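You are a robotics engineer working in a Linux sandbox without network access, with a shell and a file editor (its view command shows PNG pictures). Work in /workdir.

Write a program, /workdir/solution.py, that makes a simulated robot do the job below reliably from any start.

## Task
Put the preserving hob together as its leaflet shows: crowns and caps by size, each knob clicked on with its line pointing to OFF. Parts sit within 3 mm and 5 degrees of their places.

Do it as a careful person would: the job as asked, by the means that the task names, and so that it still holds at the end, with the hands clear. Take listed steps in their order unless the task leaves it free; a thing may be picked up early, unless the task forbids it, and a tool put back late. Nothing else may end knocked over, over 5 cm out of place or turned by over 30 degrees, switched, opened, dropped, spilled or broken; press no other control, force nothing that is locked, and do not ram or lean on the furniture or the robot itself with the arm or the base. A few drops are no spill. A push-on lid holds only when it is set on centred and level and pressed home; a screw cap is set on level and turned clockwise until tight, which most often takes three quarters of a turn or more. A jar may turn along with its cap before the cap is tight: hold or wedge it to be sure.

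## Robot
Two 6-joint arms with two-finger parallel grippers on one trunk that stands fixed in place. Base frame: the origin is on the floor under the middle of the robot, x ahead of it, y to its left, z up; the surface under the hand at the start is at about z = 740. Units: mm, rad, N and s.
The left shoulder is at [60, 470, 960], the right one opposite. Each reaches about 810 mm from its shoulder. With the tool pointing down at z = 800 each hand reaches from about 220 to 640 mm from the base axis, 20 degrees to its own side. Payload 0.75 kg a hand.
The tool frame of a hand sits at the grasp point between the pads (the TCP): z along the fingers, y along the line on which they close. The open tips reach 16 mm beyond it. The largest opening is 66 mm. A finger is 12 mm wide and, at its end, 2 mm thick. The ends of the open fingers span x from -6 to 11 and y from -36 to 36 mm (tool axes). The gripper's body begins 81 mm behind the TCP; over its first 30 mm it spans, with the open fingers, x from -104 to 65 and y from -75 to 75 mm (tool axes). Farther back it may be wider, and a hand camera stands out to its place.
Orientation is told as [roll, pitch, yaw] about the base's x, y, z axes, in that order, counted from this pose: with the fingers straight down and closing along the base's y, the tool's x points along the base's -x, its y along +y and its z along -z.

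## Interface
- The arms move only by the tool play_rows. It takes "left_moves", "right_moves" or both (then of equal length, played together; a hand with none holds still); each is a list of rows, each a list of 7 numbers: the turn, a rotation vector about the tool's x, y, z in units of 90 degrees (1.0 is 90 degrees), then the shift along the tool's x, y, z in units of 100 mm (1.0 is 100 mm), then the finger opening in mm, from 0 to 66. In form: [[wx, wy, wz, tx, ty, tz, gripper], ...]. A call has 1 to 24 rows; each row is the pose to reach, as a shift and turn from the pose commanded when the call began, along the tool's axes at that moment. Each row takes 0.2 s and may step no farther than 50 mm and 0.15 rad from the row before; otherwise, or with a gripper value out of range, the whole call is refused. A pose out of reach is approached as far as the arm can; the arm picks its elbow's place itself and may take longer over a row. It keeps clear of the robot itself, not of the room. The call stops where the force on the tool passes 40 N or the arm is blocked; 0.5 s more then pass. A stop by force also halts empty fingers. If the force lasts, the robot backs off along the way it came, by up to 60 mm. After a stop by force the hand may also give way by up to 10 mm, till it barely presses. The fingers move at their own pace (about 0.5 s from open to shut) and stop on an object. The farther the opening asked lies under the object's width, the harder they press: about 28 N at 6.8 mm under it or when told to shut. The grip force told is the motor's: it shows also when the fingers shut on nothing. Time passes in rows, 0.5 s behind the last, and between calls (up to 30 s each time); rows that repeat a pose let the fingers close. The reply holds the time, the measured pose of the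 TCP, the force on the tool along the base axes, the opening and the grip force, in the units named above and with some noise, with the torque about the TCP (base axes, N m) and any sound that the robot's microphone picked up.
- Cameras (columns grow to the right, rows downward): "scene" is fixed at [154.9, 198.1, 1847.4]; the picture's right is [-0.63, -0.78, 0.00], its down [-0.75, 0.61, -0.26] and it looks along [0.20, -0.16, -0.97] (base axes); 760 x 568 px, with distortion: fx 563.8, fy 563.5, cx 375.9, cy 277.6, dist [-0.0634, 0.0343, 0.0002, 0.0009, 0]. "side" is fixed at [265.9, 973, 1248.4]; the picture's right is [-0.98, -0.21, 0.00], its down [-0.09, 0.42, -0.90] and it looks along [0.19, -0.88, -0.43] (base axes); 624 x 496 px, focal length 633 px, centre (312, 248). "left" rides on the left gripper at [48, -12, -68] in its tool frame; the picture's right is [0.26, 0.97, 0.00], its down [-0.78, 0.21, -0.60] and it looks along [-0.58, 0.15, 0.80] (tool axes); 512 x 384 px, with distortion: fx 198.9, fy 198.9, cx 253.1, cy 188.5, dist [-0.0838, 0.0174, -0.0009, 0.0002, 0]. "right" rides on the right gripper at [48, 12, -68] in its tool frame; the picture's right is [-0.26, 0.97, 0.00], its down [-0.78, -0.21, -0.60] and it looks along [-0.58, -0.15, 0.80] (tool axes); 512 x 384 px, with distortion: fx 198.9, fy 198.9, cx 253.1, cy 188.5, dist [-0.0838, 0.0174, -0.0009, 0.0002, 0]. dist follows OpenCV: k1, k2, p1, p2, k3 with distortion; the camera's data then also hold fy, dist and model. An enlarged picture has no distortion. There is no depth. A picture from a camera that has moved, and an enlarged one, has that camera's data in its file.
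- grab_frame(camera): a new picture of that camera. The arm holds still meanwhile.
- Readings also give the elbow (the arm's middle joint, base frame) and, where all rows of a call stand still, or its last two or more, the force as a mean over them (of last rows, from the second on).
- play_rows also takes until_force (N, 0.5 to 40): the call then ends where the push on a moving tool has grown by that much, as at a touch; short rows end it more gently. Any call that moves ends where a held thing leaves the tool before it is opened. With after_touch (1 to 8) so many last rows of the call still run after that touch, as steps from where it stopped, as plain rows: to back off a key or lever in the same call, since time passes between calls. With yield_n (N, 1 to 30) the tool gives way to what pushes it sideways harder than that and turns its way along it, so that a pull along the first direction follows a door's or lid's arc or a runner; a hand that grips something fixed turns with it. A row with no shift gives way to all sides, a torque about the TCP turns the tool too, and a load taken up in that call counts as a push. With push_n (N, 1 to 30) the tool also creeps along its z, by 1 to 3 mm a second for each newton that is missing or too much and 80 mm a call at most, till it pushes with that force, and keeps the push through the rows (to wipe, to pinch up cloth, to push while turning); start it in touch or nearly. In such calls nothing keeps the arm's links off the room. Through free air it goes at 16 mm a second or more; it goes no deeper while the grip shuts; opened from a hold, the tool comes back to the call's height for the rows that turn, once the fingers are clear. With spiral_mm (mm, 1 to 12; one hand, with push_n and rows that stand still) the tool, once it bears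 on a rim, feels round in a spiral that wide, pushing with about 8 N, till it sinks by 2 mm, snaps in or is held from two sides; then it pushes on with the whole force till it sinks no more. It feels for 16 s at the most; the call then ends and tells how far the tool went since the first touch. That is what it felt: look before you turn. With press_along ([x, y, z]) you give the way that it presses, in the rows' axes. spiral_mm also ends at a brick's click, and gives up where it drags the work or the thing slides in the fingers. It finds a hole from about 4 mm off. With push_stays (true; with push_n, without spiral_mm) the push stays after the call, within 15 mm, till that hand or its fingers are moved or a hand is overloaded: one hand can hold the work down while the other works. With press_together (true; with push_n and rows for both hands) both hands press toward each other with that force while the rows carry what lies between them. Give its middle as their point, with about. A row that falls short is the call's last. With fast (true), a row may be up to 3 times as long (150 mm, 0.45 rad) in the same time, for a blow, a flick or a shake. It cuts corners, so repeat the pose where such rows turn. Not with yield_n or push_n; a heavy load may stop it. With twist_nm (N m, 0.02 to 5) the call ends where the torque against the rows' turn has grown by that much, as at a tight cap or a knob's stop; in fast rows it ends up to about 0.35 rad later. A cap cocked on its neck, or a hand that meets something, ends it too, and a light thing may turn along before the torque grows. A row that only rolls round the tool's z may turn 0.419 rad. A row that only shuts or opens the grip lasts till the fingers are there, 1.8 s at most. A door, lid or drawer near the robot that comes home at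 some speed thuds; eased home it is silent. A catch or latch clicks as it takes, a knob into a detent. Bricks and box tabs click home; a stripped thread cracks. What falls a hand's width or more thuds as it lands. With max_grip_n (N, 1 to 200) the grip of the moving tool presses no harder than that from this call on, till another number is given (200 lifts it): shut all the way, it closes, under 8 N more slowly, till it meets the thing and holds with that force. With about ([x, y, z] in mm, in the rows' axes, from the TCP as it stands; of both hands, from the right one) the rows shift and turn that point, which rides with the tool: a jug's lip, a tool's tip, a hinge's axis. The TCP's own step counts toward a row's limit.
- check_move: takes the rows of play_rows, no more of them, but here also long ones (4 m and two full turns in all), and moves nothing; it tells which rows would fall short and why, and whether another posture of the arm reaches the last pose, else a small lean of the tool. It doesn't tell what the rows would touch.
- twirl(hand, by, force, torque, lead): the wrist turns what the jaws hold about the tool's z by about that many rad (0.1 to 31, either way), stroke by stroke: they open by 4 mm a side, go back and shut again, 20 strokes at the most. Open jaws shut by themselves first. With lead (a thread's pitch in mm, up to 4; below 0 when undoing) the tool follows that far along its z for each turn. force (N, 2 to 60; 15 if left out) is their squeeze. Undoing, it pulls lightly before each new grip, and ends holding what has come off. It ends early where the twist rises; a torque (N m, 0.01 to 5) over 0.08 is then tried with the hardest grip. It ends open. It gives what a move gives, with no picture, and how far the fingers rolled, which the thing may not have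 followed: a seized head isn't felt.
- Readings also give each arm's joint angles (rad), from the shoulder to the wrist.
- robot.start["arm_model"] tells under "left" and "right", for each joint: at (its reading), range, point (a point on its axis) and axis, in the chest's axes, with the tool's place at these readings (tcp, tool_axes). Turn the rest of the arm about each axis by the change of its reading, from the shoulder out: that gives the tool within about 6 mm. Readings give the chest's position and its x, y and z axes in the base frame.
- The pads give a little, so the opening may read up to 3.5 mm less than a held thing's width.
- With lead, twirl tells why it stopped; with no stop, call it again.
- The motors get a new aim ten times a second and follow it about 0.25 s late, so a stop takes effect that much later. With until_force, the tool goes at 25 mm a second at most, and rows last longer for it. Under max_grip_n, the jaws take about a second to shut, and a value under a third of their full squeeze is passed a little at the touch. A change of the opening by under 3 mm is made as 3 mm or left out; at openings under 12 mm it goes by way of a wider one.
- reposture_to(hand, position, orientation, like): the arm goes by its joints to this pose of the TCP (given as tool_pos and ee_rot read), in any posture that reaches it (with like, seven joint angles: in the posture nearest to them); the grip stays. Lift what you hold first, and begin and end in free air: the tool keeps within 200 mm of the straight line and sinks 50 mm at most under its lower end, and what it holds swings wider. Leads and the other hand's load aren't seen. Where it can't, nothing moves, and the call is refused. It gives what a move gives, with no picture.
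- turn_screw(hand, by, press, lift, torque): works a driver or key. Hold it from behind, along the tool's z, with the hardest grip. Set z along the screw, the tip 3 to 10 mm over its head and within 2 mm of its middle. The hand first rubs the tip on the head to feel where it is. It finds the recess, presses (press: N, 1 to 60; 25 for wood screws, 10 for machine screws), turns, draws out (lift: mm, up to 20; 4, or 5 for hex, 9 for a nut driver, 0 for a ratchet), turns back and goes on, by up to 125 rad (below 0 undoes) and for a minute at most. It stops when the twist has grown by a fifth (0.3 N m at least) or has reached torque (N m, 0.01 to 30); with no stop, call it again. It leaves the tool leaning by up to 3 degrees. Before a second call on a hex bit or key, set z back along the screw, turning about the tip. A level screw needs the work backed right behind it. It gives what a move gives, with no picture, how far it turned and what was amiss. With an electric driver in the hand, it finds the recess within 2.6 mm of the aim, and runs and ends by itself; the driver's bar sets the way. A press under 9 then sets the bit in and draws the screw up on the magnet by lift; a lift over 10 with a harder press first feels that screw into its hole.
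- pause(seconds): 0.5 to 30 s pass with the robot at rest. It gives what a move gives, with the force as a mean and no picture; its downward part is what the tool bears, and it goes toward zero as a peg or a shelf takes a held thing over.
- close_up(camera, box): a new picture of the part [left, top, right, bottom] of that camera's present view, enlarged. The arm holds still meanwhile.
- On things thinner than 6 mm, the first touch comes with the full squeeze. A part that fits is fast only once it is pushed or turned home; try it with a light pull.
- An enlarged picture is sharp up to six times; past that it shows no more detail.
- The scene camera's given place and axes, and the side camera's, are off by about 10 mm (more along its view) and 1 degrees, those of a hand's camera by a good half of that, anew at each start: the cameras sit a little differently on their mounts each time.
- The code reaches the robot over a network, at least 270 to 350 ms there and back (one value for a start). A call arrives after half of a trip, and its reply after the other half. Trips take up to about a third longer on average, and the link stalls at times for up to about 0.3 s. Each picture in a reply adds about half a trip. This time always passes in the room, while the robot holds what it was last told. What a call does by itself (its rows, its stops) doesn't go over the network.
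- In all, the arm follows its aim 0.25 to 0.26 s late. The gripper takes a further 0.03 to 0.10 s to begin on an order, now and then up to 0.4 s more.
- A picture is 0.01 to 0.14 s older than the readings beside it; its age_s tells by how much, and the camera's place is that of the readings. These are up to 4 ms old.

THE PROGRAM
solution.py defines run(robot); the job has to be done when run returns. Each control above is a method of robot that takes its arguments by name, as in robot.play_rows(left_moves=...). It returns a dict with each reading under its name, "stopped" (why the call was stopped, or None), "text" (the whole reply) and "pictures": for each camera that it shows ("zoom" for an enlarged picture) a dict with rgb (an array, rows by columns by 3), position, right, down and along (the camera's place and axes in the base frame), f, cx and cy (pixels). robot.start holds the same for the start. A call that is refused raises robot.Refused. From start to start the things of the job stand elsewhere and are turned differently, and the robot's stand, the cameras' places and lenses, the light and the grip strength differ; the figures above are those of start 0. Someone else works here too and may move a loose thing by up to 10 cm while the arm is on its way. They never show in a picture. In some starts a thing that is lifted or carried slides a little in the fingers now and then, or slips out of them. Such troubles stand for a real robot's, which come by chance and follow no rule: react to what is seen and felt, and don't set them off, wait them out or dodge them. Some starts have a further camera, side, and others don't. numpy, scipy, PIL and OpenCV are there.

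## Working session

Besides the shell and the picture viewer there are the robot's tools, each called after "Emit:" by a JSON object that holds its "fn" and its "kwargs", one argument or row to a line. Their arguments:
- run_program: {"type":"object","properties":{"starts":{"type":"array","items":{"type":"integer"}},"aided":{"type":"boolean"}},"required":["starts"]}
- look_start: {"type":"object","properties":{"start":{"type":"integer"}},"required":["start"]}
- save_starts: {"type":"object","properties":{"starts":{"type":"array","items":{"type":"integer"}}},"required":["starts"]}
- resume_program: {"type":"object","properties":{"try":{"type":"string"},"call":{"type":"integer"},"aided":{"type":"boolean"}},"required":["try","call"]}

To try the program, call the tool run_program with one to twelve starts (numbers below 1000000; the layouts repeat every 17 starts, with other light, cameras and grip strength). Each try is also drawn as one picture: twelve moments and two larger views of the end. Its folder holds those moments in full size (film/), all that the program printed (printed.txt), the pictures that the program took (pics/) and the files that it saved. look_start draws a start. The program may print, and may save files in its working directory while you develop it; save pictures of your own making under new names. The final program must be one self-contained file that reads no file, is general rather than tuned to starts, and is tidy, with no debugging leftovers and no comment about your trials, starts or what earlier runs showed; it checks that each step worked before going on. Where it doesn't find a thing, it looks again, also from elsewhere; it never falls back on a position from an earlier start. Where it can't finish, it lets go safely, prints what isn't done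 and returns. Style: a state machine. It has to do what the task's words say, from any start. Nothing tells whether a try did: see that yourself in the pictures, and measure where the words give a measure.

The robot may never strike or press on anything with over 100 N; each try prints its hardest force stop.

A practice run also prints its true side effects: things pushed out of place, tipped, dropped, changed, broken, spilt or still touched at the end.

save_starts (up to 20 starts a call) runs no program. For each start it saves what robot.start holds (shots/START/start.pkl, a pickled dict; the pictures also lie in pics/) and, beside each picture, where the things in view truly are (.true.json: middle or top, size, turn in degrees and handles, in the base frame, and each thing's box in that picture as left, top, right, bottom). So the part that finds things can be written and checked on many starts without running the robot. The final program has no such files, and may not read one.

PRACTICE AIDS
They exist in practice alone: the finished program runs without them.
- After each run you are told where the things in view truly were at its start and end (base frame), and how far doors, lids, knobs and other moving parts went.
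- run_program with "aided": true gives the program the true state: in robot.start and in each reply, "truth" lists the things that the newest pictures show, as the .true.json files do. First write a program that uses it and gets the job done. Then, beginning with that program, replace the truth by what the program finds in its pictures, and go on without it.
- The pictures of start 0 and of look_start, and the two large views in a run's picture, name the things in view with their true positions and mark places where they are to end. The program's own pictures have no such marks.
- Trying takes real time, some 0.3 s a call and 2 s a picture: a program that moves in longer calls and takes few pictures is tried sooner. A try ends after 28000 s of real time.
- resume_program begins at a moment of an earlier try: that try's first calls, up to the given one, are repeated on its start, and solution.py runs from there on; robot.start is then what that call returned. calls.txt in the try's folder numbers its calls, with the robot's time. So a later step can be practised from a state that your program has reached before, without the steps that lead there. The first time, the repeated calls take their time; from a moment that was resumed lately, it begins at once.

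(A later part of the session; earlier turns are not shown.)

```bash
cd /workdir; cat src/a_geom.py src/d_arm.py src/f_move.py
```

```text
"""Put the preserving hob together: mixer tubes, crowns, caps, pan supports and knobs, in the leaflet's order.

Everything is found by fitting the edges of simple models to the pictures. The scene camera gives the
hob and the loose parts; the hand cameras calibrate the arms against the hob and measure each part
before it is gripped, while it is held and after it is let go. A part that one hand cannot bring to its
seat in one go is set down on the table and gripped anew. The state machine is the class Job, at the end.
"""

from dataclasses import dataclass

import cv2
import numpy as np
from scipy.spatial import ConvexHull
from scipy.spatial.transform import Rotation


# ---------------------------------------------------------------- poses (4 x 4, mm and rad)

UP = np.array([0., 0., 1.])


def pose(shift=(0, 0, 0), turn=(0, 0, 0)):
    """Pose from a shift and a rotation vector; both may be stacks."""
    shift, turn = np.broadcast_arrays(np.asarray(shift, float), np.asarray(turn, float))
    out = np.tile(np.eye(4), shift.shape[:-1] + (1, 1))
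    out[..., :3, :3] = Rotation.from_rotvec(turn.reshape(-1, 3).copy()).as_matrix().reshape(shift.shape + (3,))
    out[..., :3, 3] = shift
    return out


def spin(axis, angle):
    """Turn about x, y or z (axis 0, 1, 2); the angle may be a stack."""
    angle = np.asarray(angle, float)
    out = np.tile(np.eye(4), angle.shape + (1, 1))
    i, j = (axis + 1) % 3, (axis + 2) % 3
    out[..., i, i] = out[..., j, j] = np.cos(angle)
    out[..., j, i] = np.sin(angle)
    out[..., i, j] = -np.sin(angle)
    return out


def turns(symmetry):
    """So many equal turns about z; a fair number of them for 0."""
    count = symmetry or 24
    return spin(2, np.arange(count) * 2 * np.pi / count)


def inv(T):
    return np.linalg.inv(T)


def carry(T, points):
    """Points of a frame, told in the frame's parent."""
    return np.asarray(points, float) @ np.swapaxes(T[..., :3, :3], -1, -2) + T[..., None, :3, 3]


def twist(T):
    """Shift and rotation vector of a pose, as six numbers."""
    turn = Rotation.from_matrix(T[..., :3, :3].reshape(-1, 3, 3)).as_rotvec()
    return np.concatenate([T[..., :3, 3], turn.reshape(T.shape[:-2] + (3,))], -1)


def wrap(angle, period=2 * np.pi):
    return (angle + period / 2) % period - period / 2


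def heading(T):
    return np.arctan2(T[..., 1, 0], T[..., 0, 0])


def lean(T):
    return np.arccos(np.clip(T[..., 2, 2], -1, 1))


def apart(a, b):
    """The level distance between two poses."""
    return np.linalg.norm(a[..., :2, 3] - b[..., :2, 3], axis=-1)


def corner(a, b, c):
    """The angle between the sides a and b of a triangle."""
    return np.arccos(np.clip((a * a + b * b - c * c) / (2 * a * b), -1, 1))


def unit(v):
    return v / (np.linalg.norm(v, axis=-1, keepdims=True) + 1e-12)


# ---------------------------------------------------------------- shapes made of convex pieces

class Piece:
    """A convex solid of one colour, with points spread along its edges."""

    def __init__(self, corners, colour, spacing=2., decal=False, creases=False):
        self.corners = np.asarray(corners, float)
        self.colour, self.decal, self.creases = colour, decal, creases
        hull = ConvexHull(self.corners)
        faces = hull.equations
        self.planes = np.unique(faces.round(5), axis=0)
        self.middle = self.corners.mean(0)
        self.radius = np.linalg.norm(self.corners - self.middle, axis=1).max()
        rows = []
        for i, k in np.ndindex(hull.neighbors.shape):
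            j = hull.neighbors[i, k]
            if j > i and faces[i, :3] @ faces[j, :3] < .9999:
                a, b = self.corners[np.delete(hull.simplices[i], k)]
                length = np.linalg.norm(b - a)
                count = max(1, round(length / spacing)) if length > .3 else 0
                rows += [[a + (b - a) * (n + .5) / count, (b - a) / length, faces[i, :3], faces[j, :3]]
                         for n in range(count)]
        self.edges = np.array(rows)

    def meets(self, eye, points, margin=0., reach=np.inf):
        """Which rays from the eye through the points enter the piece within reach times their length."""
        rays = points - eye
        hit = np.linalg.norm(np.cross(unit(rays), self.middle - eye), axis=1) < self.radius + 2 * max(margin, 0)
        if hit.any():
            rate = rays[hit] @ self.planes[:, :3].T
            at = (margin - self.planes @ np.append(eye, 1)) / np.where(abs(rate) < 1e-9, 1e-9, rate)
            enter, leave = np.where(rate < 0, at, 0).max(1), np.where(rate >= 0, at, np.inf).min(1)
            hit[hit] = (enter < leave) & (enter < np.broadcast_to(reach, hit.shape)[hit])
        return hit


def lathe(profile, x=0., y=0., sides=48):
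    """Corners of a turned body from its (radius, height) profile."""
    a = np.arange(sides) * 2 * np.pi / sides
    return np.vstack([np.c_[x + r * np.cos(a), y + r * np.sin(a), np.full(sides, z)] for r, z in profile])


def block(xs, ys, zs):
    return np.array([(x, y, z) for x in xs for y in ys for z in zs], float)


def hides(eye, points, dark, things):
    """Which of the points have one of the (shape, pose) things before them, or are dark with a black one behind."""
    hidden = np.zeros(len(points), bool)
    for shape, T in things:
        back = inv(T)
        own_eye, own_points = carry(back, [eye])[0], carry(back, points)
        for piece in shape:
            if not piece.decal:
                hidden |= piece.meets(own_eye, own_points, 1., np.where(dark & (piece.colour == 'black'), np.inf, 1.))
    return hidden


# ---------------------------------------------------------------- arm kinematics and calibration

SHOULDERS = {'left': np.array([60., 470., 960.]), 'right': np.array([60., -470., 960.])}
UPPER_ARM, FOREARM, WRIST = 305.9, 299.5, 199.7
DOWN = np.diag([-1., 1., -1., 1.])                       # the tool with zero roll, pitch and yaw
FLANGE = pose((WRIST, 0, 0)) @ spin(1, np.pi / 2)


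def forward(q):
    """Tool pose from the shoulder for the joint angles (waist, shoulder, elbow, roll, pitch, roll)."""
    q = np.moveaxis(q, -1, 0)
    return (spin(2, q[0]) @ spin(1, q[1]) @ pose((UPPER_ARM, 0, 0)) @ spin(1, q[2]) @ pose((FOREARM, 0, 0))
            @ spin(0, q[3]) @ spin(1, q[4]) @ spin(0, q[5]) @ FLANGE)


def backward(T):
    """Elbow-up joint angles for a tool pose from the shoulder; out of reach the elbow angle is zero."""
    wrist = T @ inv(FLANGE)
    x, y, z = np.moveaxis(wrist[..., :3, 3], -1, 0)
    waist = np.arctan2(y, x)
    elbow = np.pi - corner(UPPER_ARM, FOREARM, np.sqrt(x * x + y * y + z * z))
    shoulder = -np.arctan2(z, np.hypot(x, y)) - np.arctan2(FOREARM * np.sin(elbow), UPPER_ARM + FOREARM * np.cos(elbow))
    m = spin(1, -shoulder - elbow) @ spin(2, -waist) @ wrist
    return np.stack([waist, shoulder, elbow, np.arctan2(m[..., 1, 0], -m[..., 2, 0]),
                     np.arccos(np.clip(m[..., 0, 0], -1, 1)), np.arctan2(m[..., 0, 1], m[..., 0, 2])], -1)


class Calibration:
    """How the hand's true pose follows from the joint angles that the motors tell.

    The unknowns are the shoulder's pose, a slack at the hand, and for each joint an offset and a
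    gain, with a sag under gravity at the shoulder and elbow."""

    SPREAD = np.r_[[15] * 2, 8, [.01] * 2, .025, [1.5] * 3, [.01] * 3, [.03] * 3, [.04] * 3, [.015] * 6, [.03] * 2]
    TYPICAL = np.array([0, -.8, 1.1, 0, 1.2, 0])

    def __init__(self, side):
        self.shoulder = pose(SHOULDERS[side])
        self.values = np.zeros(len(self.SPREAD))
        self.sightings = []

    def joint_error(self, q, v):
        error = v[12:18] + v[18:24] * (q - self.TYPICAL)
        error[..., 1] += v[24] * (np.cos(q[..., 1]) - np.cos(self.TYPICAL[1]))
        error[..., 2] += v[25] * (np.cos(q[..., 1] + q[..., 2]) - 1)
        return error

    def ends(self, v):
        return self.shoulder @ pose(v[:3], v[3:6]), TIPS @ pose(v[6:9], v[9:12])

    def hand(self, q, v=None):
        v = self.values if v is None else v
        base, tips = self.ends(v)
        return base @ forward(q + self.joint_error(q, v)) @ tips

    def joints(self, hand):
        base, tips = self.ends(self.values)
        q = true = backward(inv(base) @ hand @ inv(tips))
        for _ in range(3):
            q = true - self.joint_error(q, self.values)
        q[..., 2] *= true[..., 2] > 0
        return q

    def learn(self, q, hand, info):
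        """Take in that the hand was seen at a pose, with that information in its own frame."""
        slop = np.diag(np.r_[[.5] * 3, [.003] * 3] ** 2)
        cover = np.linalg.inv(info + np.diag(np.r_[[1e-4] * 3, [1.] * 3])) + slop
        self.sightings.append((q, inv(hand), np.linalg.cholesky(np.linalg.inv(cover)).T))
        qs, backs, roots = map(np.array, zip(*self.sightings))
        misses = lambda v: (roots @ twist(backs @ self.hand(qs, v))[..., None])[..., 0]
        for _ in range(3):
            miss = misses(self.values)
            weight = np.repeat(1 / np.sqrt(1 + (miss ** 2).sum(1) / 30), 6)
            slope = np.array([(misses(self.values + step) - miss).ravel() * 1e3 * weight
                              for step in np.diag(self.SPREAD) * 1e-3])
            self.values -= self.SPREAD * np.linalg.solve(
                slope @ slope.T + np.eye(len(slope)), slope @ (miss.ravel() * weight) + self.values / self.SPREAD)


def fit_mount(pictures, side, opening):
    """The hand camera's pose on the hand, from the fingers in its pictures, and how well they fit."""
    views, shape = [View(picture, MOUNTS[side]) for picture in pictures], finger_shape(opening)
    spread = np.r_[[7] * 3, [.01] * 3]
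    fits = [Fit(views, shape, np.eye(4), spread, (12, 8, 4, 2, 1, .6), MOUNTS[side],
                begin=pose(MOUNTS[side][:3, :3] @ (dx, dy, 0)))
            for dx, dy in ((0, 0), (9, 0), (-9, 0), (0, 9), (0, -9))]
    best = max(fits, key=lambda fit: fit.count)
    return inv(best.T) @ MOUNTS[side], best.share


# ---------------------------------------------------------------- moving an arm

OPEN = 66.
FULL_REACH = 597.                                        # shoulder to wrist, with the elbow still a little bent
WRIST_BEHIND = WRIST + TIPS[2, 3]                        # from the fingertips to the wrist
JOINT_RANGE = np.array([(-3, -3, .15, -3, .1, -3.02), (3, -.16, 2.85, 3, 2.17, 3.02)])


def hand_pose(position, yaw, tilt):
    """The hand facing along yaw, its fingers tilted forward from straight down."""
    return pose(position) @ spin(2, yaw) @ spin(1, -np.asarray(tilt)) @ DOWN


def straight(start, end, count):
    change = twist(inv(start) @ end) * np.linspace(0, 1, count)[:, None]
    return start @ pose(change[:, :3], change[:, 3:])


def trail(q, trend):
    """How far the joints come to rest from their command, by sag and by friction against the way they went."""
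    lever = np.linalg.norm(forward(q)[:2, 3]) / 500
    sag = np.array([0, .025 * lever - .004, .007, 0, .001, 0])
    return sag - trend * np.array([.0045, .003 + .0095 * lever, .0055, .001, .0015, .0045])


class Arm:
    """One arm: its commanded pose, its readings and its camera."""

    def __init__(self, robot, side):
        self.robot, self.side = robot, side
        self.calibration = Calibration(side)
        self.mount = MOUNTS[side]
        self.reply = robot.start
        self.command = self.reading()
        self.opening = OPEN
        self.trend = np.zeros(6)                         # the way each joint went last
        self.droop, self.droop_doubt = np.zeros(6), 1.   # sag beyond the expected, and how little it is known
        self.offset_sums = np.zeros((6, 7))              # normal equations for the camera's offsets
        self.synced = False
        self.heard = ''                                  # what the microphone has picked up

    def reading(self):
        roll, pitch, yaw = self.reply[self.side + '_ee_rot']
        return pose(self.reply[self.side + '_tool_pos']) @ spin(2, yaw) @ spin(1, pitch) @ spin(0, roll) @ DOWN

    def angles(self, tool):
        return backward(inv(self.calibration.shoulder) @ tool)

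    def hand(self):
        return self.calibration.hand(self.angles(self.reading()))

    def width(self):
        return self.reply[self.side + '_grip_width']

    def within_reach(self, hands, point=(0, 0, 0)):
        """The hand poses, tilted about a point of the hand to keep the elbow bent and the wrist off its stop."""
        pivot, wrist = np.moveaxis(carry(hands, [point, (0, 0, -WRIST_BEHIND)]), -2, 0)
        inward, back = self.calibration.ends(self.calibration.values)[0][:3, 3] - pivot, wrist - pivot
        tilted = lambda angle: pose(pivot, unit(np.cross(back, inward)) * angle[..., None]) @ pose(-pivot) @ hands
        a, b = np.linalg.norm(inward, axis=-1), np.linalg.norm(back, axis=-1)
        angle = np.maximum(corner(a, b, np.linalg.norm(inward - back, axis=-1)) - corner(a, b, FULL_REACH), 0)
        for _ in range(4):
            angle = angle + .4 * np.maximum(self.calibration.joints(tilted(angle))[..., 4] - 2.1, 0)
        return tilted(angle)

    def sweep(self, start, end):
        """Hand poses on which the joints turn evenly, but that the fingertips change their height evenly."""
        q = self.calibration.joints(self.within_reach(np.array([start, end])))
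        path = self.calibration.hand(np.linspace(*q, 70))
        path[:, 2, 3] = np.linspace(start[2, 3], end[2, 3], len(path))
        return self.within_reach(path)

    def play(self, tools, **options):
        """Command the tool poses row by row. False if the robot stopped the move."""
        for first in range(0, len(tools), 24):
            rows = twist(inv(self.command) @ np.array(tools[first:first + 24]))
            moves = [[*(row[3:] * 2 / np.pi).tolist(), *(row[:3] / 100).tolist(), float(self.opening)] for row in rows]
            self.reply = self.robot.play_rows(**{self.side + '_moves': moves}, **options)
            self.heard += self.reply['text'].partition('heard:')[2].partition('\n')[0]
            if self.reply['stopped']:
                self.command, self.synced = self.reading(), False
                return False
            self.command = tools[first:first + 24][-1]
        return True

    def sync(self):
        """Make the commanded pose known again; the hand has to be in free air."""
        q, self.trend = self.angles(self.reading()), np.zeros(6)
        tool = self.calibration.shoulder @ forward(np.clip(q - trail(q, self.trend), *JOINT_RANGE))
        angles = Rotation.from_matrix((tool @ DOWN)[:3, :3]).as_euler('xyz')
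        try:
            self.reply = self.robot.reposture_to(
                hand=self.side, position=tool[:3, 3].tolist(), orientation=angles.tolist(),
                like=[float(a) for a in self.reply[self.side + '_joint angles']])
        except self.robot.Refused:
            return
        self.synced = not self.reply['stopped']
        self.command = tool if self.synced else self.reading()
        self.droop, self.droop_doubt = np.zeros(6), 1.

    def follow(self, path, step=42., free=True, **options):
        """Lead the hand along a dense path of true poses, at most `step` mm a row, allowing for sag and friction.

        False if the move was stopped, or if it was to be free of contact and has not got there."""
        path = self.within_reach(path)
        q = np.unwrap(self.calibration.joints(path), axis=0)
        now = self.angles(self.reading())
        last_leg = q[-1] - q[max(0, len(q) - 1 - max(1, len(q) // 8))]
        moving = abs(q[-1] - now) > .002
        trend = np.where(abs(last_leg) > .002, np.sign(last_leg), np.where(moving, np.sign(q[-1] - now), self.trend))
        ramp = np.linspace(0, 1, len(q))[:, None] ** .3
        lead = (self.angles(self.command) - q[0]) * (1 - ramp) - (trail(q[-1], trend) + self.droop) * ramp
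        aims = np.clip(q + lead, *JOINT_RANGE)
        tools = self.calibration.shoulder @ forward(aims)
        change = twist(inv(tools[:-1]) @ tools[1:])
        effort = np.maximum(np.linalg.norm(change[:, :3], axis=1) / step, np.linalg.norm(change[:, 3:], axis=1) / .135)
        effort = np.r_[0, np.cumsum(effort + 1e-9)]
        pace = np.ones(int(effort[-1]) + 1) if effort[-1] < 2 else np.r_[.5, np.ones(int(effort[-1])), .5, .2]
        marks = np.cumsum(pace) / pace.sum() * effort[-1]
        aims = np.stack([np.interp(marks, effort, column) for column in aims.T], 1)
        done = self.play(list(self.calibration.shoulder @ forward(np.vstack([aims, aims[-1]]))), **options)
        self.trend = trend
        self.droop_doubt += .15 + (abs(q[-1] - now).max() / .15) ** 2
        if done and free:
            done = np.linalg.norm(self.hand()[:3, 3] - path[-1, :3, 3]) < 22
            gain = self.droop_doubt = self.droop_doubt / (self.droop_doubt + 1)
            miss = np.clip(self.angles(self.reading()) - q[-1], -.03, .03)
            self.droop = np.clip(self.droop + gain * miss, -.06, .06)
            self.synced &= done and abs(self.droop).max() < .035
        return done

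    def swing(self, end):
        """Move the hand round the shoulder, through air that is known to be free."""
        return self.follow(self.sweep(self.hand(), end))

    def shift(self, target, step=42., **options):
        """Move the hand in a straight line."""
        return self.follow(straight(self.hand(), target, 25), step, **options)

    def settle(self, target, slack, tries, point=(0, 0, 0)):
        """Bring a point of the hand near to where the target pose has it, by the slack in x, y, z and yaw."""
        for _ in range(tries):
            hand = self.hand()
            miss = np.r_[carry(hand, [point])[0] - carry(target, [point])[0], heading(hand @ inv(target))]
            if (abs(miss) < slack).all():
                break
            if not self.shift(target):
                return False
        return True

    def relax(self):
        """Command the arm to where it is, so that it neither presses nor pulls."""
        q, self.trend = self.angles(self.reading()), np.zeros(6)
        rest = self.calibration.shoulder @ forward(q - trail(q, self.trend) - self.droop)
        return self.play(list(straight(self.command, rest, 4)[1:]))

    def grip(self, opening):
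        self.opening = opening
        self.droop_doubt += 2
        return self.play([self.command] * 2)

    def push(self):
        """The force with which the hand presses down."""
        return self.reply[self.side + '_wrist_force'][2]

    def clicked(self):
        """Whether something has been heard to snap on, and not to pop off since."""
        return max(self.heard.rfind('snap'), self.heard.rfind('click')) > self.heard.rfind('pop')

    def view(self, picture, q):
        """The view of a picture that this hand's camera took at these joint angles."""
        hand = self.calibration.hand(q)
        view = View(picture, hand @ self.mount, fingers_at(hand, self.width()))
        view.hand, view.q = hand, q
        return view

    def angles_in(self, picture):
        """The joint angles at which the camera was where the picture says.

        Its told place differs from the readings by an offset in the tool's frame and one in the base frame."""
        tool = camera_pose(picture) @ inv(TIPS @ MOUNTS[self.side])
        terms = np.c_[tool[:3, :3], np.eye(3)]
        self.offset_sums += terms.T @ np.c_[terms, (self.reading() - tool)[:3, 3]]
        offsets = np.linalg.solve(self.offset_sums[:, :6] + np.diag([.01] * 3 + [.1] * 3), self.offset_sums[:, 6])
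        return self.angles(pose(terms @ offsets) @ tool)

    def look(self):
        picture = self.robot.grab_frame(camera=self.side)['pictures'][self.side]
        return self.view(picture, self.angles_in(picture))

    def look_closer(self, whole, points):
        """An enlarged view of the region that the points take up in the whole view."""
        px = np.clip(whole.project(points), 0, whole.size)
        factor = np.clip((whole.size / (np.ptp(px, axis=0) + 30)).min(), 1.3, 4)
        box = zoom_box(whole.picture, (px.min(0) + px.max(0)) / 2, factor)
        picture = self.robot.close_up(camera=self.side, box=box)['pictures']['zoom']
        return self.view(picture, self.angles_in(picture))

    def parking(self):
        y = np.sign(SHOULDERS[self.side][1])
        return hand_pose((40, 200 * y, 985), np.arctan2(-270 * y, -20), 0)
```

```bash
cd /workdir/dev; cat build.py dbg.py carry.py replay.py t27.py t36.py lg.sh lib.py sub.py
```

```text
import sys,glob
src=''.join(open(f).read() for f in sorted(glob.glob('/workdir/src/[a-z]_*.py')))
for f in sys.argv[1:]: src+='\n\n'+open('/workdir/dev/'+f).read()
open('/workdir/solution.py','w').write(src)
import pickle as _pk, time as _tm
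np.set_printoptions(suppress=True,linewidth=220,precision=1)
_LOG=None
def say(*a):
    print(*a,file=_LOG,flush=True)
def six(T): return twist(T)*[1,1,1,57.3,57.3,57.3]
class _Proxy:
    def __init__(s,r): s._r=r; s.start=r.start; s.Refused=r.Refused; s.n=0; s.clock=0; s.truth=r.start.get('truth'); s.truths=[(0,s.truth)]
    def __getattr__(s,name):
        f=getattr(s._r,name)
        def call(**k):
            r=f(**k); s.n+=1; s.clock=r.get('clock',s.clock)
            for p in (r.get('pictures') or {}).values(): p['index']=s.n+1
            if r.get('truth'): s.truth=r['truth']; s.truths.append((s.n,s.truth))
            if r.get('stopped'): say('    STOP',s.n,name,r['stopped'])
            snd=[l for l in r.get('text','').split('\n') if 'sound' in l.lower() or 'click' in l.lower() or 'thud' in l.lower() or 'hear' in l.lower()]
            if snd: say('    SOUND',s.n,snd)
            if name=='play_rows' and len(k)>1: say('    OPT',{a:b for a,b in k.items() if 'moves' not in a},' | '.join(l for l in r['text'].split('\n') if not l.startswith(('left_','right_','chest','clock')))[:400])
            return r
        return call
_WORLDS=[];_FITS=[];_MOVES=[];_STATE=[None]
def _record(tag,fit,shape_name,extra=''):
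    rec=dict(tag=tag,shape=shape_name,T=fit.T,good=fit.good,n=_R.n,views=[(v.picture['index'],v.T,getattr(v,'hand',None),v.project(carry(fit.T,p)).astype(np.float32)) for v,p,*_ in fit.matches])
    _FITS.append(rec); say(f'    {tag} #{len(_FITS)-1} pic{rec["views"][-1][0]} {shape_name} share {fit.share:.2f} n {fit.count} x {fit.x*[1,1,1,57.3,57.3,57.3]} {extra}')
_last=[None]
_Fit=Fit
class Fit(_Fit):
    def __init__(s,*a,**k): _Fit.__init__(s,*a,**k); _last[0]=s
def _wrap(name,after):
    f=globals()[name]
    def g(*a,**k):
        r=f(*a,**k); after(r,*a,**k); return r
    globals()[name]=g
_wrap('see_part',lambda r,arm,world,part,*a,**k:_record('stand',r[0],part.kind.name,f'lean {np.degrees(lean(r[0].T)):.1f}'))
_wrap('find_fallen',lambda r,view,kind,px,reach,*a,**k:say('    fallen?',kind.name,np.array(px),round(reach),f'share {r.share:.2f} n {r.count} at {r.T[:3,3]} lean {np.degrees(lean(r.T)):.0f}'))
_wrap('stands_there',lambda r,top,part,*a,**k:say('    stands',part.kind.name,part.seat,r,f'share {_last[0].share:.2f} x {_last[0].x*[1,1,1,57.3,57.3,57.3]}'))
_wrap('see_held',lambda r,arm,kind,held,*a,**k:_record('held',r[0],kind.name,f'w {arm.width()} lean {np.degrees(lean(r[0].T)):.1f}'))
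_wrap('see_hob',lambda r,arm,views,hob,*a,**k:_record('hob',_last[0],'hob','' if r is None else six(inv(hob)@r)))
_wrap('calibrate_arm',lambda r,arm,*a:say('    calib',arm.side,r,len(arm.calibration.sightings),six(arm.mount@inv(MOUNTS[arm.side])),np.abs(arm.calibration.values/Calibration.SPREAD).max().round(1)))
_meas=Job.measure
def _m(s,fit,views):
    r=_meas(s,fit,views); say('    OFF',six(r),_truth(s)); return r
Job.measure=_m
_sync=Arm.sync
def _s(s):
    h=s.hand(); d=s.droop.copy(); _sync(s); say('      sync',s.side,_R.n,s.synced,s.hand()[:3,3]-h[:3,3],d*1000)
Arm.sync=_s
_follow=Arm.follow
def _f(s,path,*a,**k):
    h0=s.hand(); q0=s.angles(s.reading()); r=_follow(s,path,*a,**k); h=s.hand()
    _MOVES.append(dict(n=_R.n,side=s.side,q0=q0,q=s.angles(s.reading()),cmd=s.angles(s.command),want=s.calibration.joints(path[-1:])[0],trend=s.trend.copy(),free=k.get('free',True),w=s.width(),state=_STATE[0],F=s.reply[s.side+'_wrist_force'],joints=s.reply[s.side+'_joint angles']))
    say(f'      mv {_R.n} d {path[-1][:3,3]-h0[:3,3]} miss {np.r_[h[:3,3]-path[-1][:3,3],six(h@inv(path[-1]))[3:]]} F {np.array(s.reply[s.side+"_wrist_force"])} w {s.width()}', (f'h {_JOB.height():.1f} '+_truth(_JOB)[5:]) if _STATE[0][0] in('lower','press') else ''); return r
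Arm.follow=_f
_NAMES={'mixer tube':TUBE,'pan support':SUPPORT,'hob knob':KNOB}
for _s,_a,_b in zip(BURNERS,CROWNS,CAPS): _NAMES[_s+' burner crown']=_a; _NAMES[_s+' burner cap']=_b
def _truth(job):
    if not _R.truth or job.move is None: return ''
    hob=[t for t in _R.start['truth'] if t['name']=='preserving hob']
    if not hob: return ''
    c=np.r_[np.array(hob[0]['centre'][:2])+[0,10],TABLE]; m=job.move; l=carry(inv(job.world.hob),[m.target[:3,3]])[0]
    ts=[t for t in _R.truth if _NAMES.get(t['name']) is m.part.kind]
    if not ts: return 'no truth'
    t=min(ts,key=lambda t:np.linalg.norm(np.array(t['centre'][:2])-c[:2]-l[:2]))
    return f"TRUTH off {np.r_[t['centre'][:2],t['foot_top_z'][0]]-c-l} tilt {t['tilt']} yaw {t['yaw']}"
def run(robot):
    global _LOG,_R,_JOB
    _LOG=open('log.txt','w'); _R=_Proxy(robot); _JOB=job=Job(_R); state=job.start; t0=_tm.time(); _sb=0
    try:
        while state:
            name=state.__name__; m=job.move; _STATE[0]=(name,m and m.part.kind.name,job.held is not None)
            say(f'[{_R.n} {_R.clock:.0f}s {_tm.time()-t0:.0f}r] {name}', f'{m.part.kind.name} {m.side} tilt {np.degrees(lean(m.source@m.grasp.T@DOWN)):.0f} from {m.source[:3,3]} to {m.target[:3,3]} seat {m.seat} cost {m.cost:.1f}' if name=='approach' else '')
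            if name=='choose': w=job.world; _WORLDS.append(dict(n=_R.n,hob=w.hob,leaflet=w.leaflet,front=w.front,parts=[(KINDS.index(p.kind),p.T,p.seat,p.relays) for p in w.parts],cal={k:a.calibration.values.copy() for k,a in job.arms.items()}))
            try: state=state()
            except robot.Refused as e:
                say('    REFUSED',e); state=job.setback(job.let_go if job.move else job.start)
            if _tm.time()-t0>globals().get('CAP',2200): print('CAPPED'); break
            if globals().get('HOOK'): state=HOOK(job,name,state)
            if name=='survey': say('    loose',len([p for p in job.world.parts if p.seat is None]),'seated',len([p for p in job.world.parts if p.seat is not None]))
            if name in('inspect',): say('   ',_truth(job))
            if job.setbacks>_sb: _sb=job.setbacks; say('    SETBACK',_sb,'in',name,'->',state and state.__name__); print('setback',name,m and m.part.kind.name,_R.n)
    finally:
        _pk.dump(dict(fits=_FITS,moves=_MOVES,truths=_R.truths,hob=job.world and job.world.hob,worlds=_WORLDS),open('dbg.pkl','wb'))
        print('time',_R.clock,round(_tm.time()-t0),'setbacks',job.setbacks)
CAP=2800
_rng=np.random.default_rng(int(_tm.time()*1000)%100000)
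_dropped={}
_rough=rough_hob
_blind=_rng.random()<.3
def rough_hob(view): return [] if _blind and view.size[0]>700 else _rough(view)
def HOOK(job,name,state):
    if name=='grasp' and state==job.transport and not job.pivoted():
        k=job.kind.name.split()[-1]
        if not _dropped.get(k) and _rng.random()<.3:
            _dropped[k]=1
            arm=job.arm; job.aim=job.move.target; f=_rng.uniform(.15,1)
            points=np.vstack([hand_points(arm.width()),carry(job.held,part_points(job.kind))])
            path=job.world.route(arm.side,arm.hand(),job.over(job.kind.depth+16),points,job.world.prisms(job.move.part),16)
            arm.shift(path[0],32); arm.follow(path[:int(f*70)],32)
            say('    HARNESS drop',k,round(f,2),(arm.hand()@job.held)[:3,3])
            arm.grip(min(66,job.move.grasp.grip.width+12)); arm.shift(pose(25*UP)@arm.hand()); arm.grip(0)
            return job.mishap
    if name=='check' and state==job.press and not _dropped.get('a'):
        _dropped['a']=1; say('    HARNESS no press'); return job.tug
    if name=='press' and not _dropped.get('b') and _rng.random()<.6:
        _dropped['b']=1; say('    HARNESS deaf'); return job.tug
    return state
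from lib import *
from pics import picture,table
from t27 import world_at,chain
class Replay:
    """robot stand-in that serves the pictures of a run from a call on"""
    def __init__(s,run,call=0):
        s.run='/workdir/runs/'+run; s.seek(call)
        s.start={'pictures':{'scene':loadpic(s.run+'/pics/000_scene')}}
    def seek(s,call): s.keys=[k for k in table(s.run) if k>call]
    def grab_frame(s,camera):
        while camera not in table(s.run)[s.keys[0]]: s.keys.pop(0)
        return {'pictures':{camera:picture(s.run,s.keys.pop(0))}}
    def close_up(s,camera,box): return {'pictures':{'zoom':picture(s.run,s.keys.pop(0))}}
def scene(run):
    R=Replay(run); n=[int(l[1:].split()[0]) for l in open(R.run+'/log.txt') if '] find_hob' in l][-1]; R.seek(n+1)
    sc=SceneCamera(R); sc.hob=sc.calibrate([]); return sc
def top_at(sc,call): sc.robot.seek(call); return sc.overview()
def crop(view,point,r=70,k=3):
    u=view.project(np.array(point,float)); im=(255*(view.rgb/255)**.7).astype(np.uint8)
    return cv2.resize(cv2.getRectSubPix(im,(2*r,2*r),tuple(map(float,u))),None,fx=k,fy=k,interpolation=cv2.INTER_CUBIC)
from lib import *
from pics import picture
class A:
    def __init__(s,side,v): s.calibration=Calibration(side); s.calibration.values=v
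def world_at(run,n):
    D=pickle.load(open('/workdir/runs/'+run+'/dbg.pkl','rb')); W=[w for w in D['worlds'] if w['n']<=n][-1]
    w=World({h:A(h,W['cal'][h]) for h in SHOULDERS},W['hob'],W['leaflet'],W['front']); w.parts=[Part(KINDS[k],T,s,r) for k,T,s,r in W['parts']]; return w,D
class FakeArm:
    def __init__(s,run,rec,w): s.run,s.rec,s.w='/workdir/runs/'+run,rec,w
    def v(s,i):
        idx,T,hand,_=s.rec['views'][-1]; p=picture(s.run,i); v=View(p,T,fingers_at(hand,s.w)); v.hand=hand; return v
    def look(s): return s.v(s.rec['views'][0][0]-1 if len(s.rec['views'])==1 else s.rec['views'][0][0])
    def look_closer(s,*a): return s.v(s.rec['views'][-1][0])
def chain(w,p):
    out=[]
    for _ in range(5):
        t=time.time(); m=w.plan(p)
        if m is None: out.append('NONE'); break
        out.append(f'{m.side[0]} w{m.grasp.grip.width} t{np.degrees(lean(m.source@m.grasp.T@DOWN)):.0f} c{m.cost:.1f} ->{m.seat} lean{np.degrees(lean(m.target)):.0f} {time.time()-t:.0f}s')
        if m.seat is not None: break
        p.T=m.target; p.relays+=1
    return ' | '.join(out)
if __name__=='__main__':
    w,D=world_at('014_start2',1150); p=w.loose()[0]; print(len(w.loose()),p.T[:3,3],p.T[:3,2],chain(w,p))
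    w,D=world_at('014_start11',468); p=[p for p in w.parts if p.kind is CAPS[2]][0]; p.T=w.seat_pose(p.kind,0); p.seat=0
    rec=D['fits'][79]; a=FakeArm('014_start11',rec,66); a.look=lambda:a.v(499); a.look_closer=lambda *k:a.v(500)
    f,_=see_part(a,w,p,p.T,3,.04); print(f.share,f.count,twist(inv(p.T)@f.T)); p.T=f.T; p.seat=None; print(chain(w,p))
    for run,n in(('014_start1',273),('014_start6',341)):
      for kind in CROWNS+CAPS:
        w,D=world_at(run,n)
        for q in w.parts:
            if kind in CAPS and q.kind in CROWNS: q.T=w.seat_pose(q.kind,0); q.seat=0
        p=[p for p in w.parts if p.kind is kind][0]; p.T=p.T@pose(kind.height*UP,(np.pi,0,0)); print(run,kind.name,p.T[:2,3],chain(w,p))
from replay import *
ims=[];lab=[]
for run,n,p,r in (('017_start52',144,(425,149,803),80),('017_start53',202,(575,3,802),80),('017_start47',231,(475,-158,764),80),('017_start45',794,(706,329,786),140),('017_start46',921,(396,-47,758),80),('017_start46',1112,(396,-47,758),80)):
    sc=scene(run); ims.append(crop(top_at(sc,n),p,r)); lab.append(f'{run} {n}')
sheet(ims,'a',3,480,lab)
#!/bin/bash
# lg.sh run from to [mv]
awk -v a=$2 -v b=$3 '/^\[/{n=substr($1,2)+0} n>=a&&n<=b' /workdir/runs/$1/log.txt | if [ -z "$4" ]; then grep -v "^      mv\|hob #\|\] transport\|\] choose\|\] align\|\] let_go\|\] lower\|\] release\|\] check\|^    TRUTH"; else cat; fi | sed 's/ doubt \[[^]]*\]//; s/  */ /g; s/\[ /[/g' | cut -c1-190
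import glob,pickle,sys,json,time
for f in sorted(glob.glob('/workdir/src/[a-y]_*.py')): exec(compile(open(f).read(),f,'exec'),globals())
from sheet import sheet
np.set_printoptions(suppress=True,linewidth=200,precision=2)
def reading(r,h):
    T=pose(r[h+'_tool_pos']); T[:3,:3]=Rotation.from_euler('xyz',r[h+'_ee_rot']).as_matrix()@np.diag([-1.,1,-1]); return T
def show(view,shape=None,T=None,fit=None,k=1,gamma=.7,blockers=(),im=None):
    if im is None: im=cv2.resize((255*(view.rgb/255)**gamma).astype(np.uint8),None,fx=k,fy=k,interpolation=cv2.INTER_CUBIC)
    def dots(px,col):
        for u in px:
            if abs(u).max()<3000: cv2.circle(im,tuple(int(x) for x in ((u+.5)*k-.5)*16),12,col,-1,cv2.LINE_AA,4)
    if fit is not None:
        i=0
        for v,p,n,q,f in fit.matches:
            g=fit.good[i:i+len(p)]; i+=len(p)
            if v is view: px=v.project(carry(fit.T,p)); dots(px[g],(0,255,0)); dots(px[~g],(255,0,255))
    if shape is not None: dots(view.project(carry(T,outline(view,shape,T,blockers)[0])),(0,255,255))
    return im
def loadpic(path):
    d=json.load(open(path+'.json')); d['rgb']=cv2.imread(path+'.png')[:,:,::-1]; return d
def loadrun(run): return pickle.load(open(f'/workdir/runs/{run}/log.pkl','rb'))
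def sub(f,a,b,n=1):
    f='/workdir/'+f; s=open(f).read(); assert s.count(a)==n,(f,a,s.count(a)); open(f,'w').write(s.replace(a,b))
def between(f,a,b,new):
    f='/workdir/'+f; s=open(f).read(); i=s.index(a); j=s.index(b,i) if b else len(s); open(f,'w').write(s[:i]+new+s[j:])
```

```bash
cd /workdir/dev; cp -r ../src src_017; python3 t36.py; cat drops.py; cat t38.py
```

```text
CAP=2600
_rng=np.random.default_rng(int(_tm.time()*1000)%100000)
_dropped={}
def HOOK(job,name,state):
    if name=='grasp' and state==job.transport:
        k=job.kind.name.split()[-1]
        if _dropped.get(k,0)<1+(k=='knob') and _rng.random()<.7 and job.move.part.relays==0 and job.move.source[0,3]>job.world.hob[0,3]-job.world.front+75:
            _dropped[k]=_dropped.get(k,0)+1
            arm=job.arm; up=_rng.uniform(5,35); tilt=_rng.uniform(-.5,.5)*(k!='support')
            say('    HARNESS drop',k,round(up),round(tilt,2))
            arm.shift(pose(up*UP)@arm.hand()@spin(1,tilt),15)
            arm.grip(min(66,job.move.grasp.grip.width+12)); arm.shift(pose(25*UP)@arm.hand()); arm.grip(0)
            return job.mishap
    return state
import os; os.environ['OMP_NUM_THREADS']='1'; os.environ['OPENBLAS_NUM_THREADS']='1'
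from t37 import *
import multiprocessing as mp, lib
cv2.setNumThreads(1)
def cached(run):
    f=f'cache/first_{run}.pkl'
    if not os.path.exists(f):
        sc,top,w,truth=first(run); p=dict(top.picture); p['rgb']=top.rgb.round().astype(np.uint8)
        pickle.dump((p,top.T,w.hob,w.leaflet,[(KINDS.index(k),T) for k,T in truth]),open(f,'wb'))
    p,T,hob,leaf,truth=pickle.load(open(f,'rb')); return View(p,T),World({},hob,leaf,250),[(KINDS[k],T) for k,T in truth]
def one(run):
    try: top,w,truth=cached(run)
    except Exception as e: return run,None,repr(e)
    t=time.time(); out=[]
    for kind in KINDS:
        for rank,g in enumerate(lib.candidates(top,kind,12)):
            if w.over_hob(g) or w.behind_leaflet(g): continue
            f=lib.fit_standing(top,kind,g,[(HOB,w.hob)])
            near=[(k,T) for k,T in truth if apart(T,f.T)<6]
            tag='other' if near and near[0][0] is not kind else 'true' if near else 'false'
            yaw=abs(wrap(heading(inv(near[0][1])@f.T),2*np.pi/kind.symmetry)) if tag=='true' and kind.symmetry else 0
            out.append((kind.name,tag,f.share,bool(lib.looks_right(top,kind,f.T)),[i for i,(k,T) in enumerate(truth) if apart(T,f.T)<6],rank,yaw))
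    return run,[k.name for k,T in truth],out,time.time()-t
if __name__=='__main__':
    if len(sys.argv)>1: exec(open(sys.argv[1]).read(),lib.__dict__)
    runs=[r for r in sorted(os.listdir('/workdir/runs')) if r[:3]>='013']
    with mp.Pool(2) as P: R=P.map(one,runs)
    print([r for r in R if r[1] is None]); R=[r for r in R if r[1]]; print(len(R),'time',np.mean([r[3] for r in R]))
    for kind in KINDS:
        best=[max([(o[2],r[0][4:],o[6]) for o in r[2] if o[0]==kind.name and o[4]==[i] and o[3]],default=(0,r[0][4:],0)) for r in R for i,n in enumerate(r[1]) if n==kind.name]
        bad=lambda tag:np.array(sorted([o[2] for r in R for o in r[2] if o[0]==kind.name and o[1]==tag and o[3]])[::-1][:4])
        print(kind.name,kind.least_share,'true low',[(round(b[0],2),b[1]) for b in sorted(best)[:4]],'yaw',np.array(sorted(b[2] for b in best)[-3:]),'other',bad('other'),'false',bad('false'))
```

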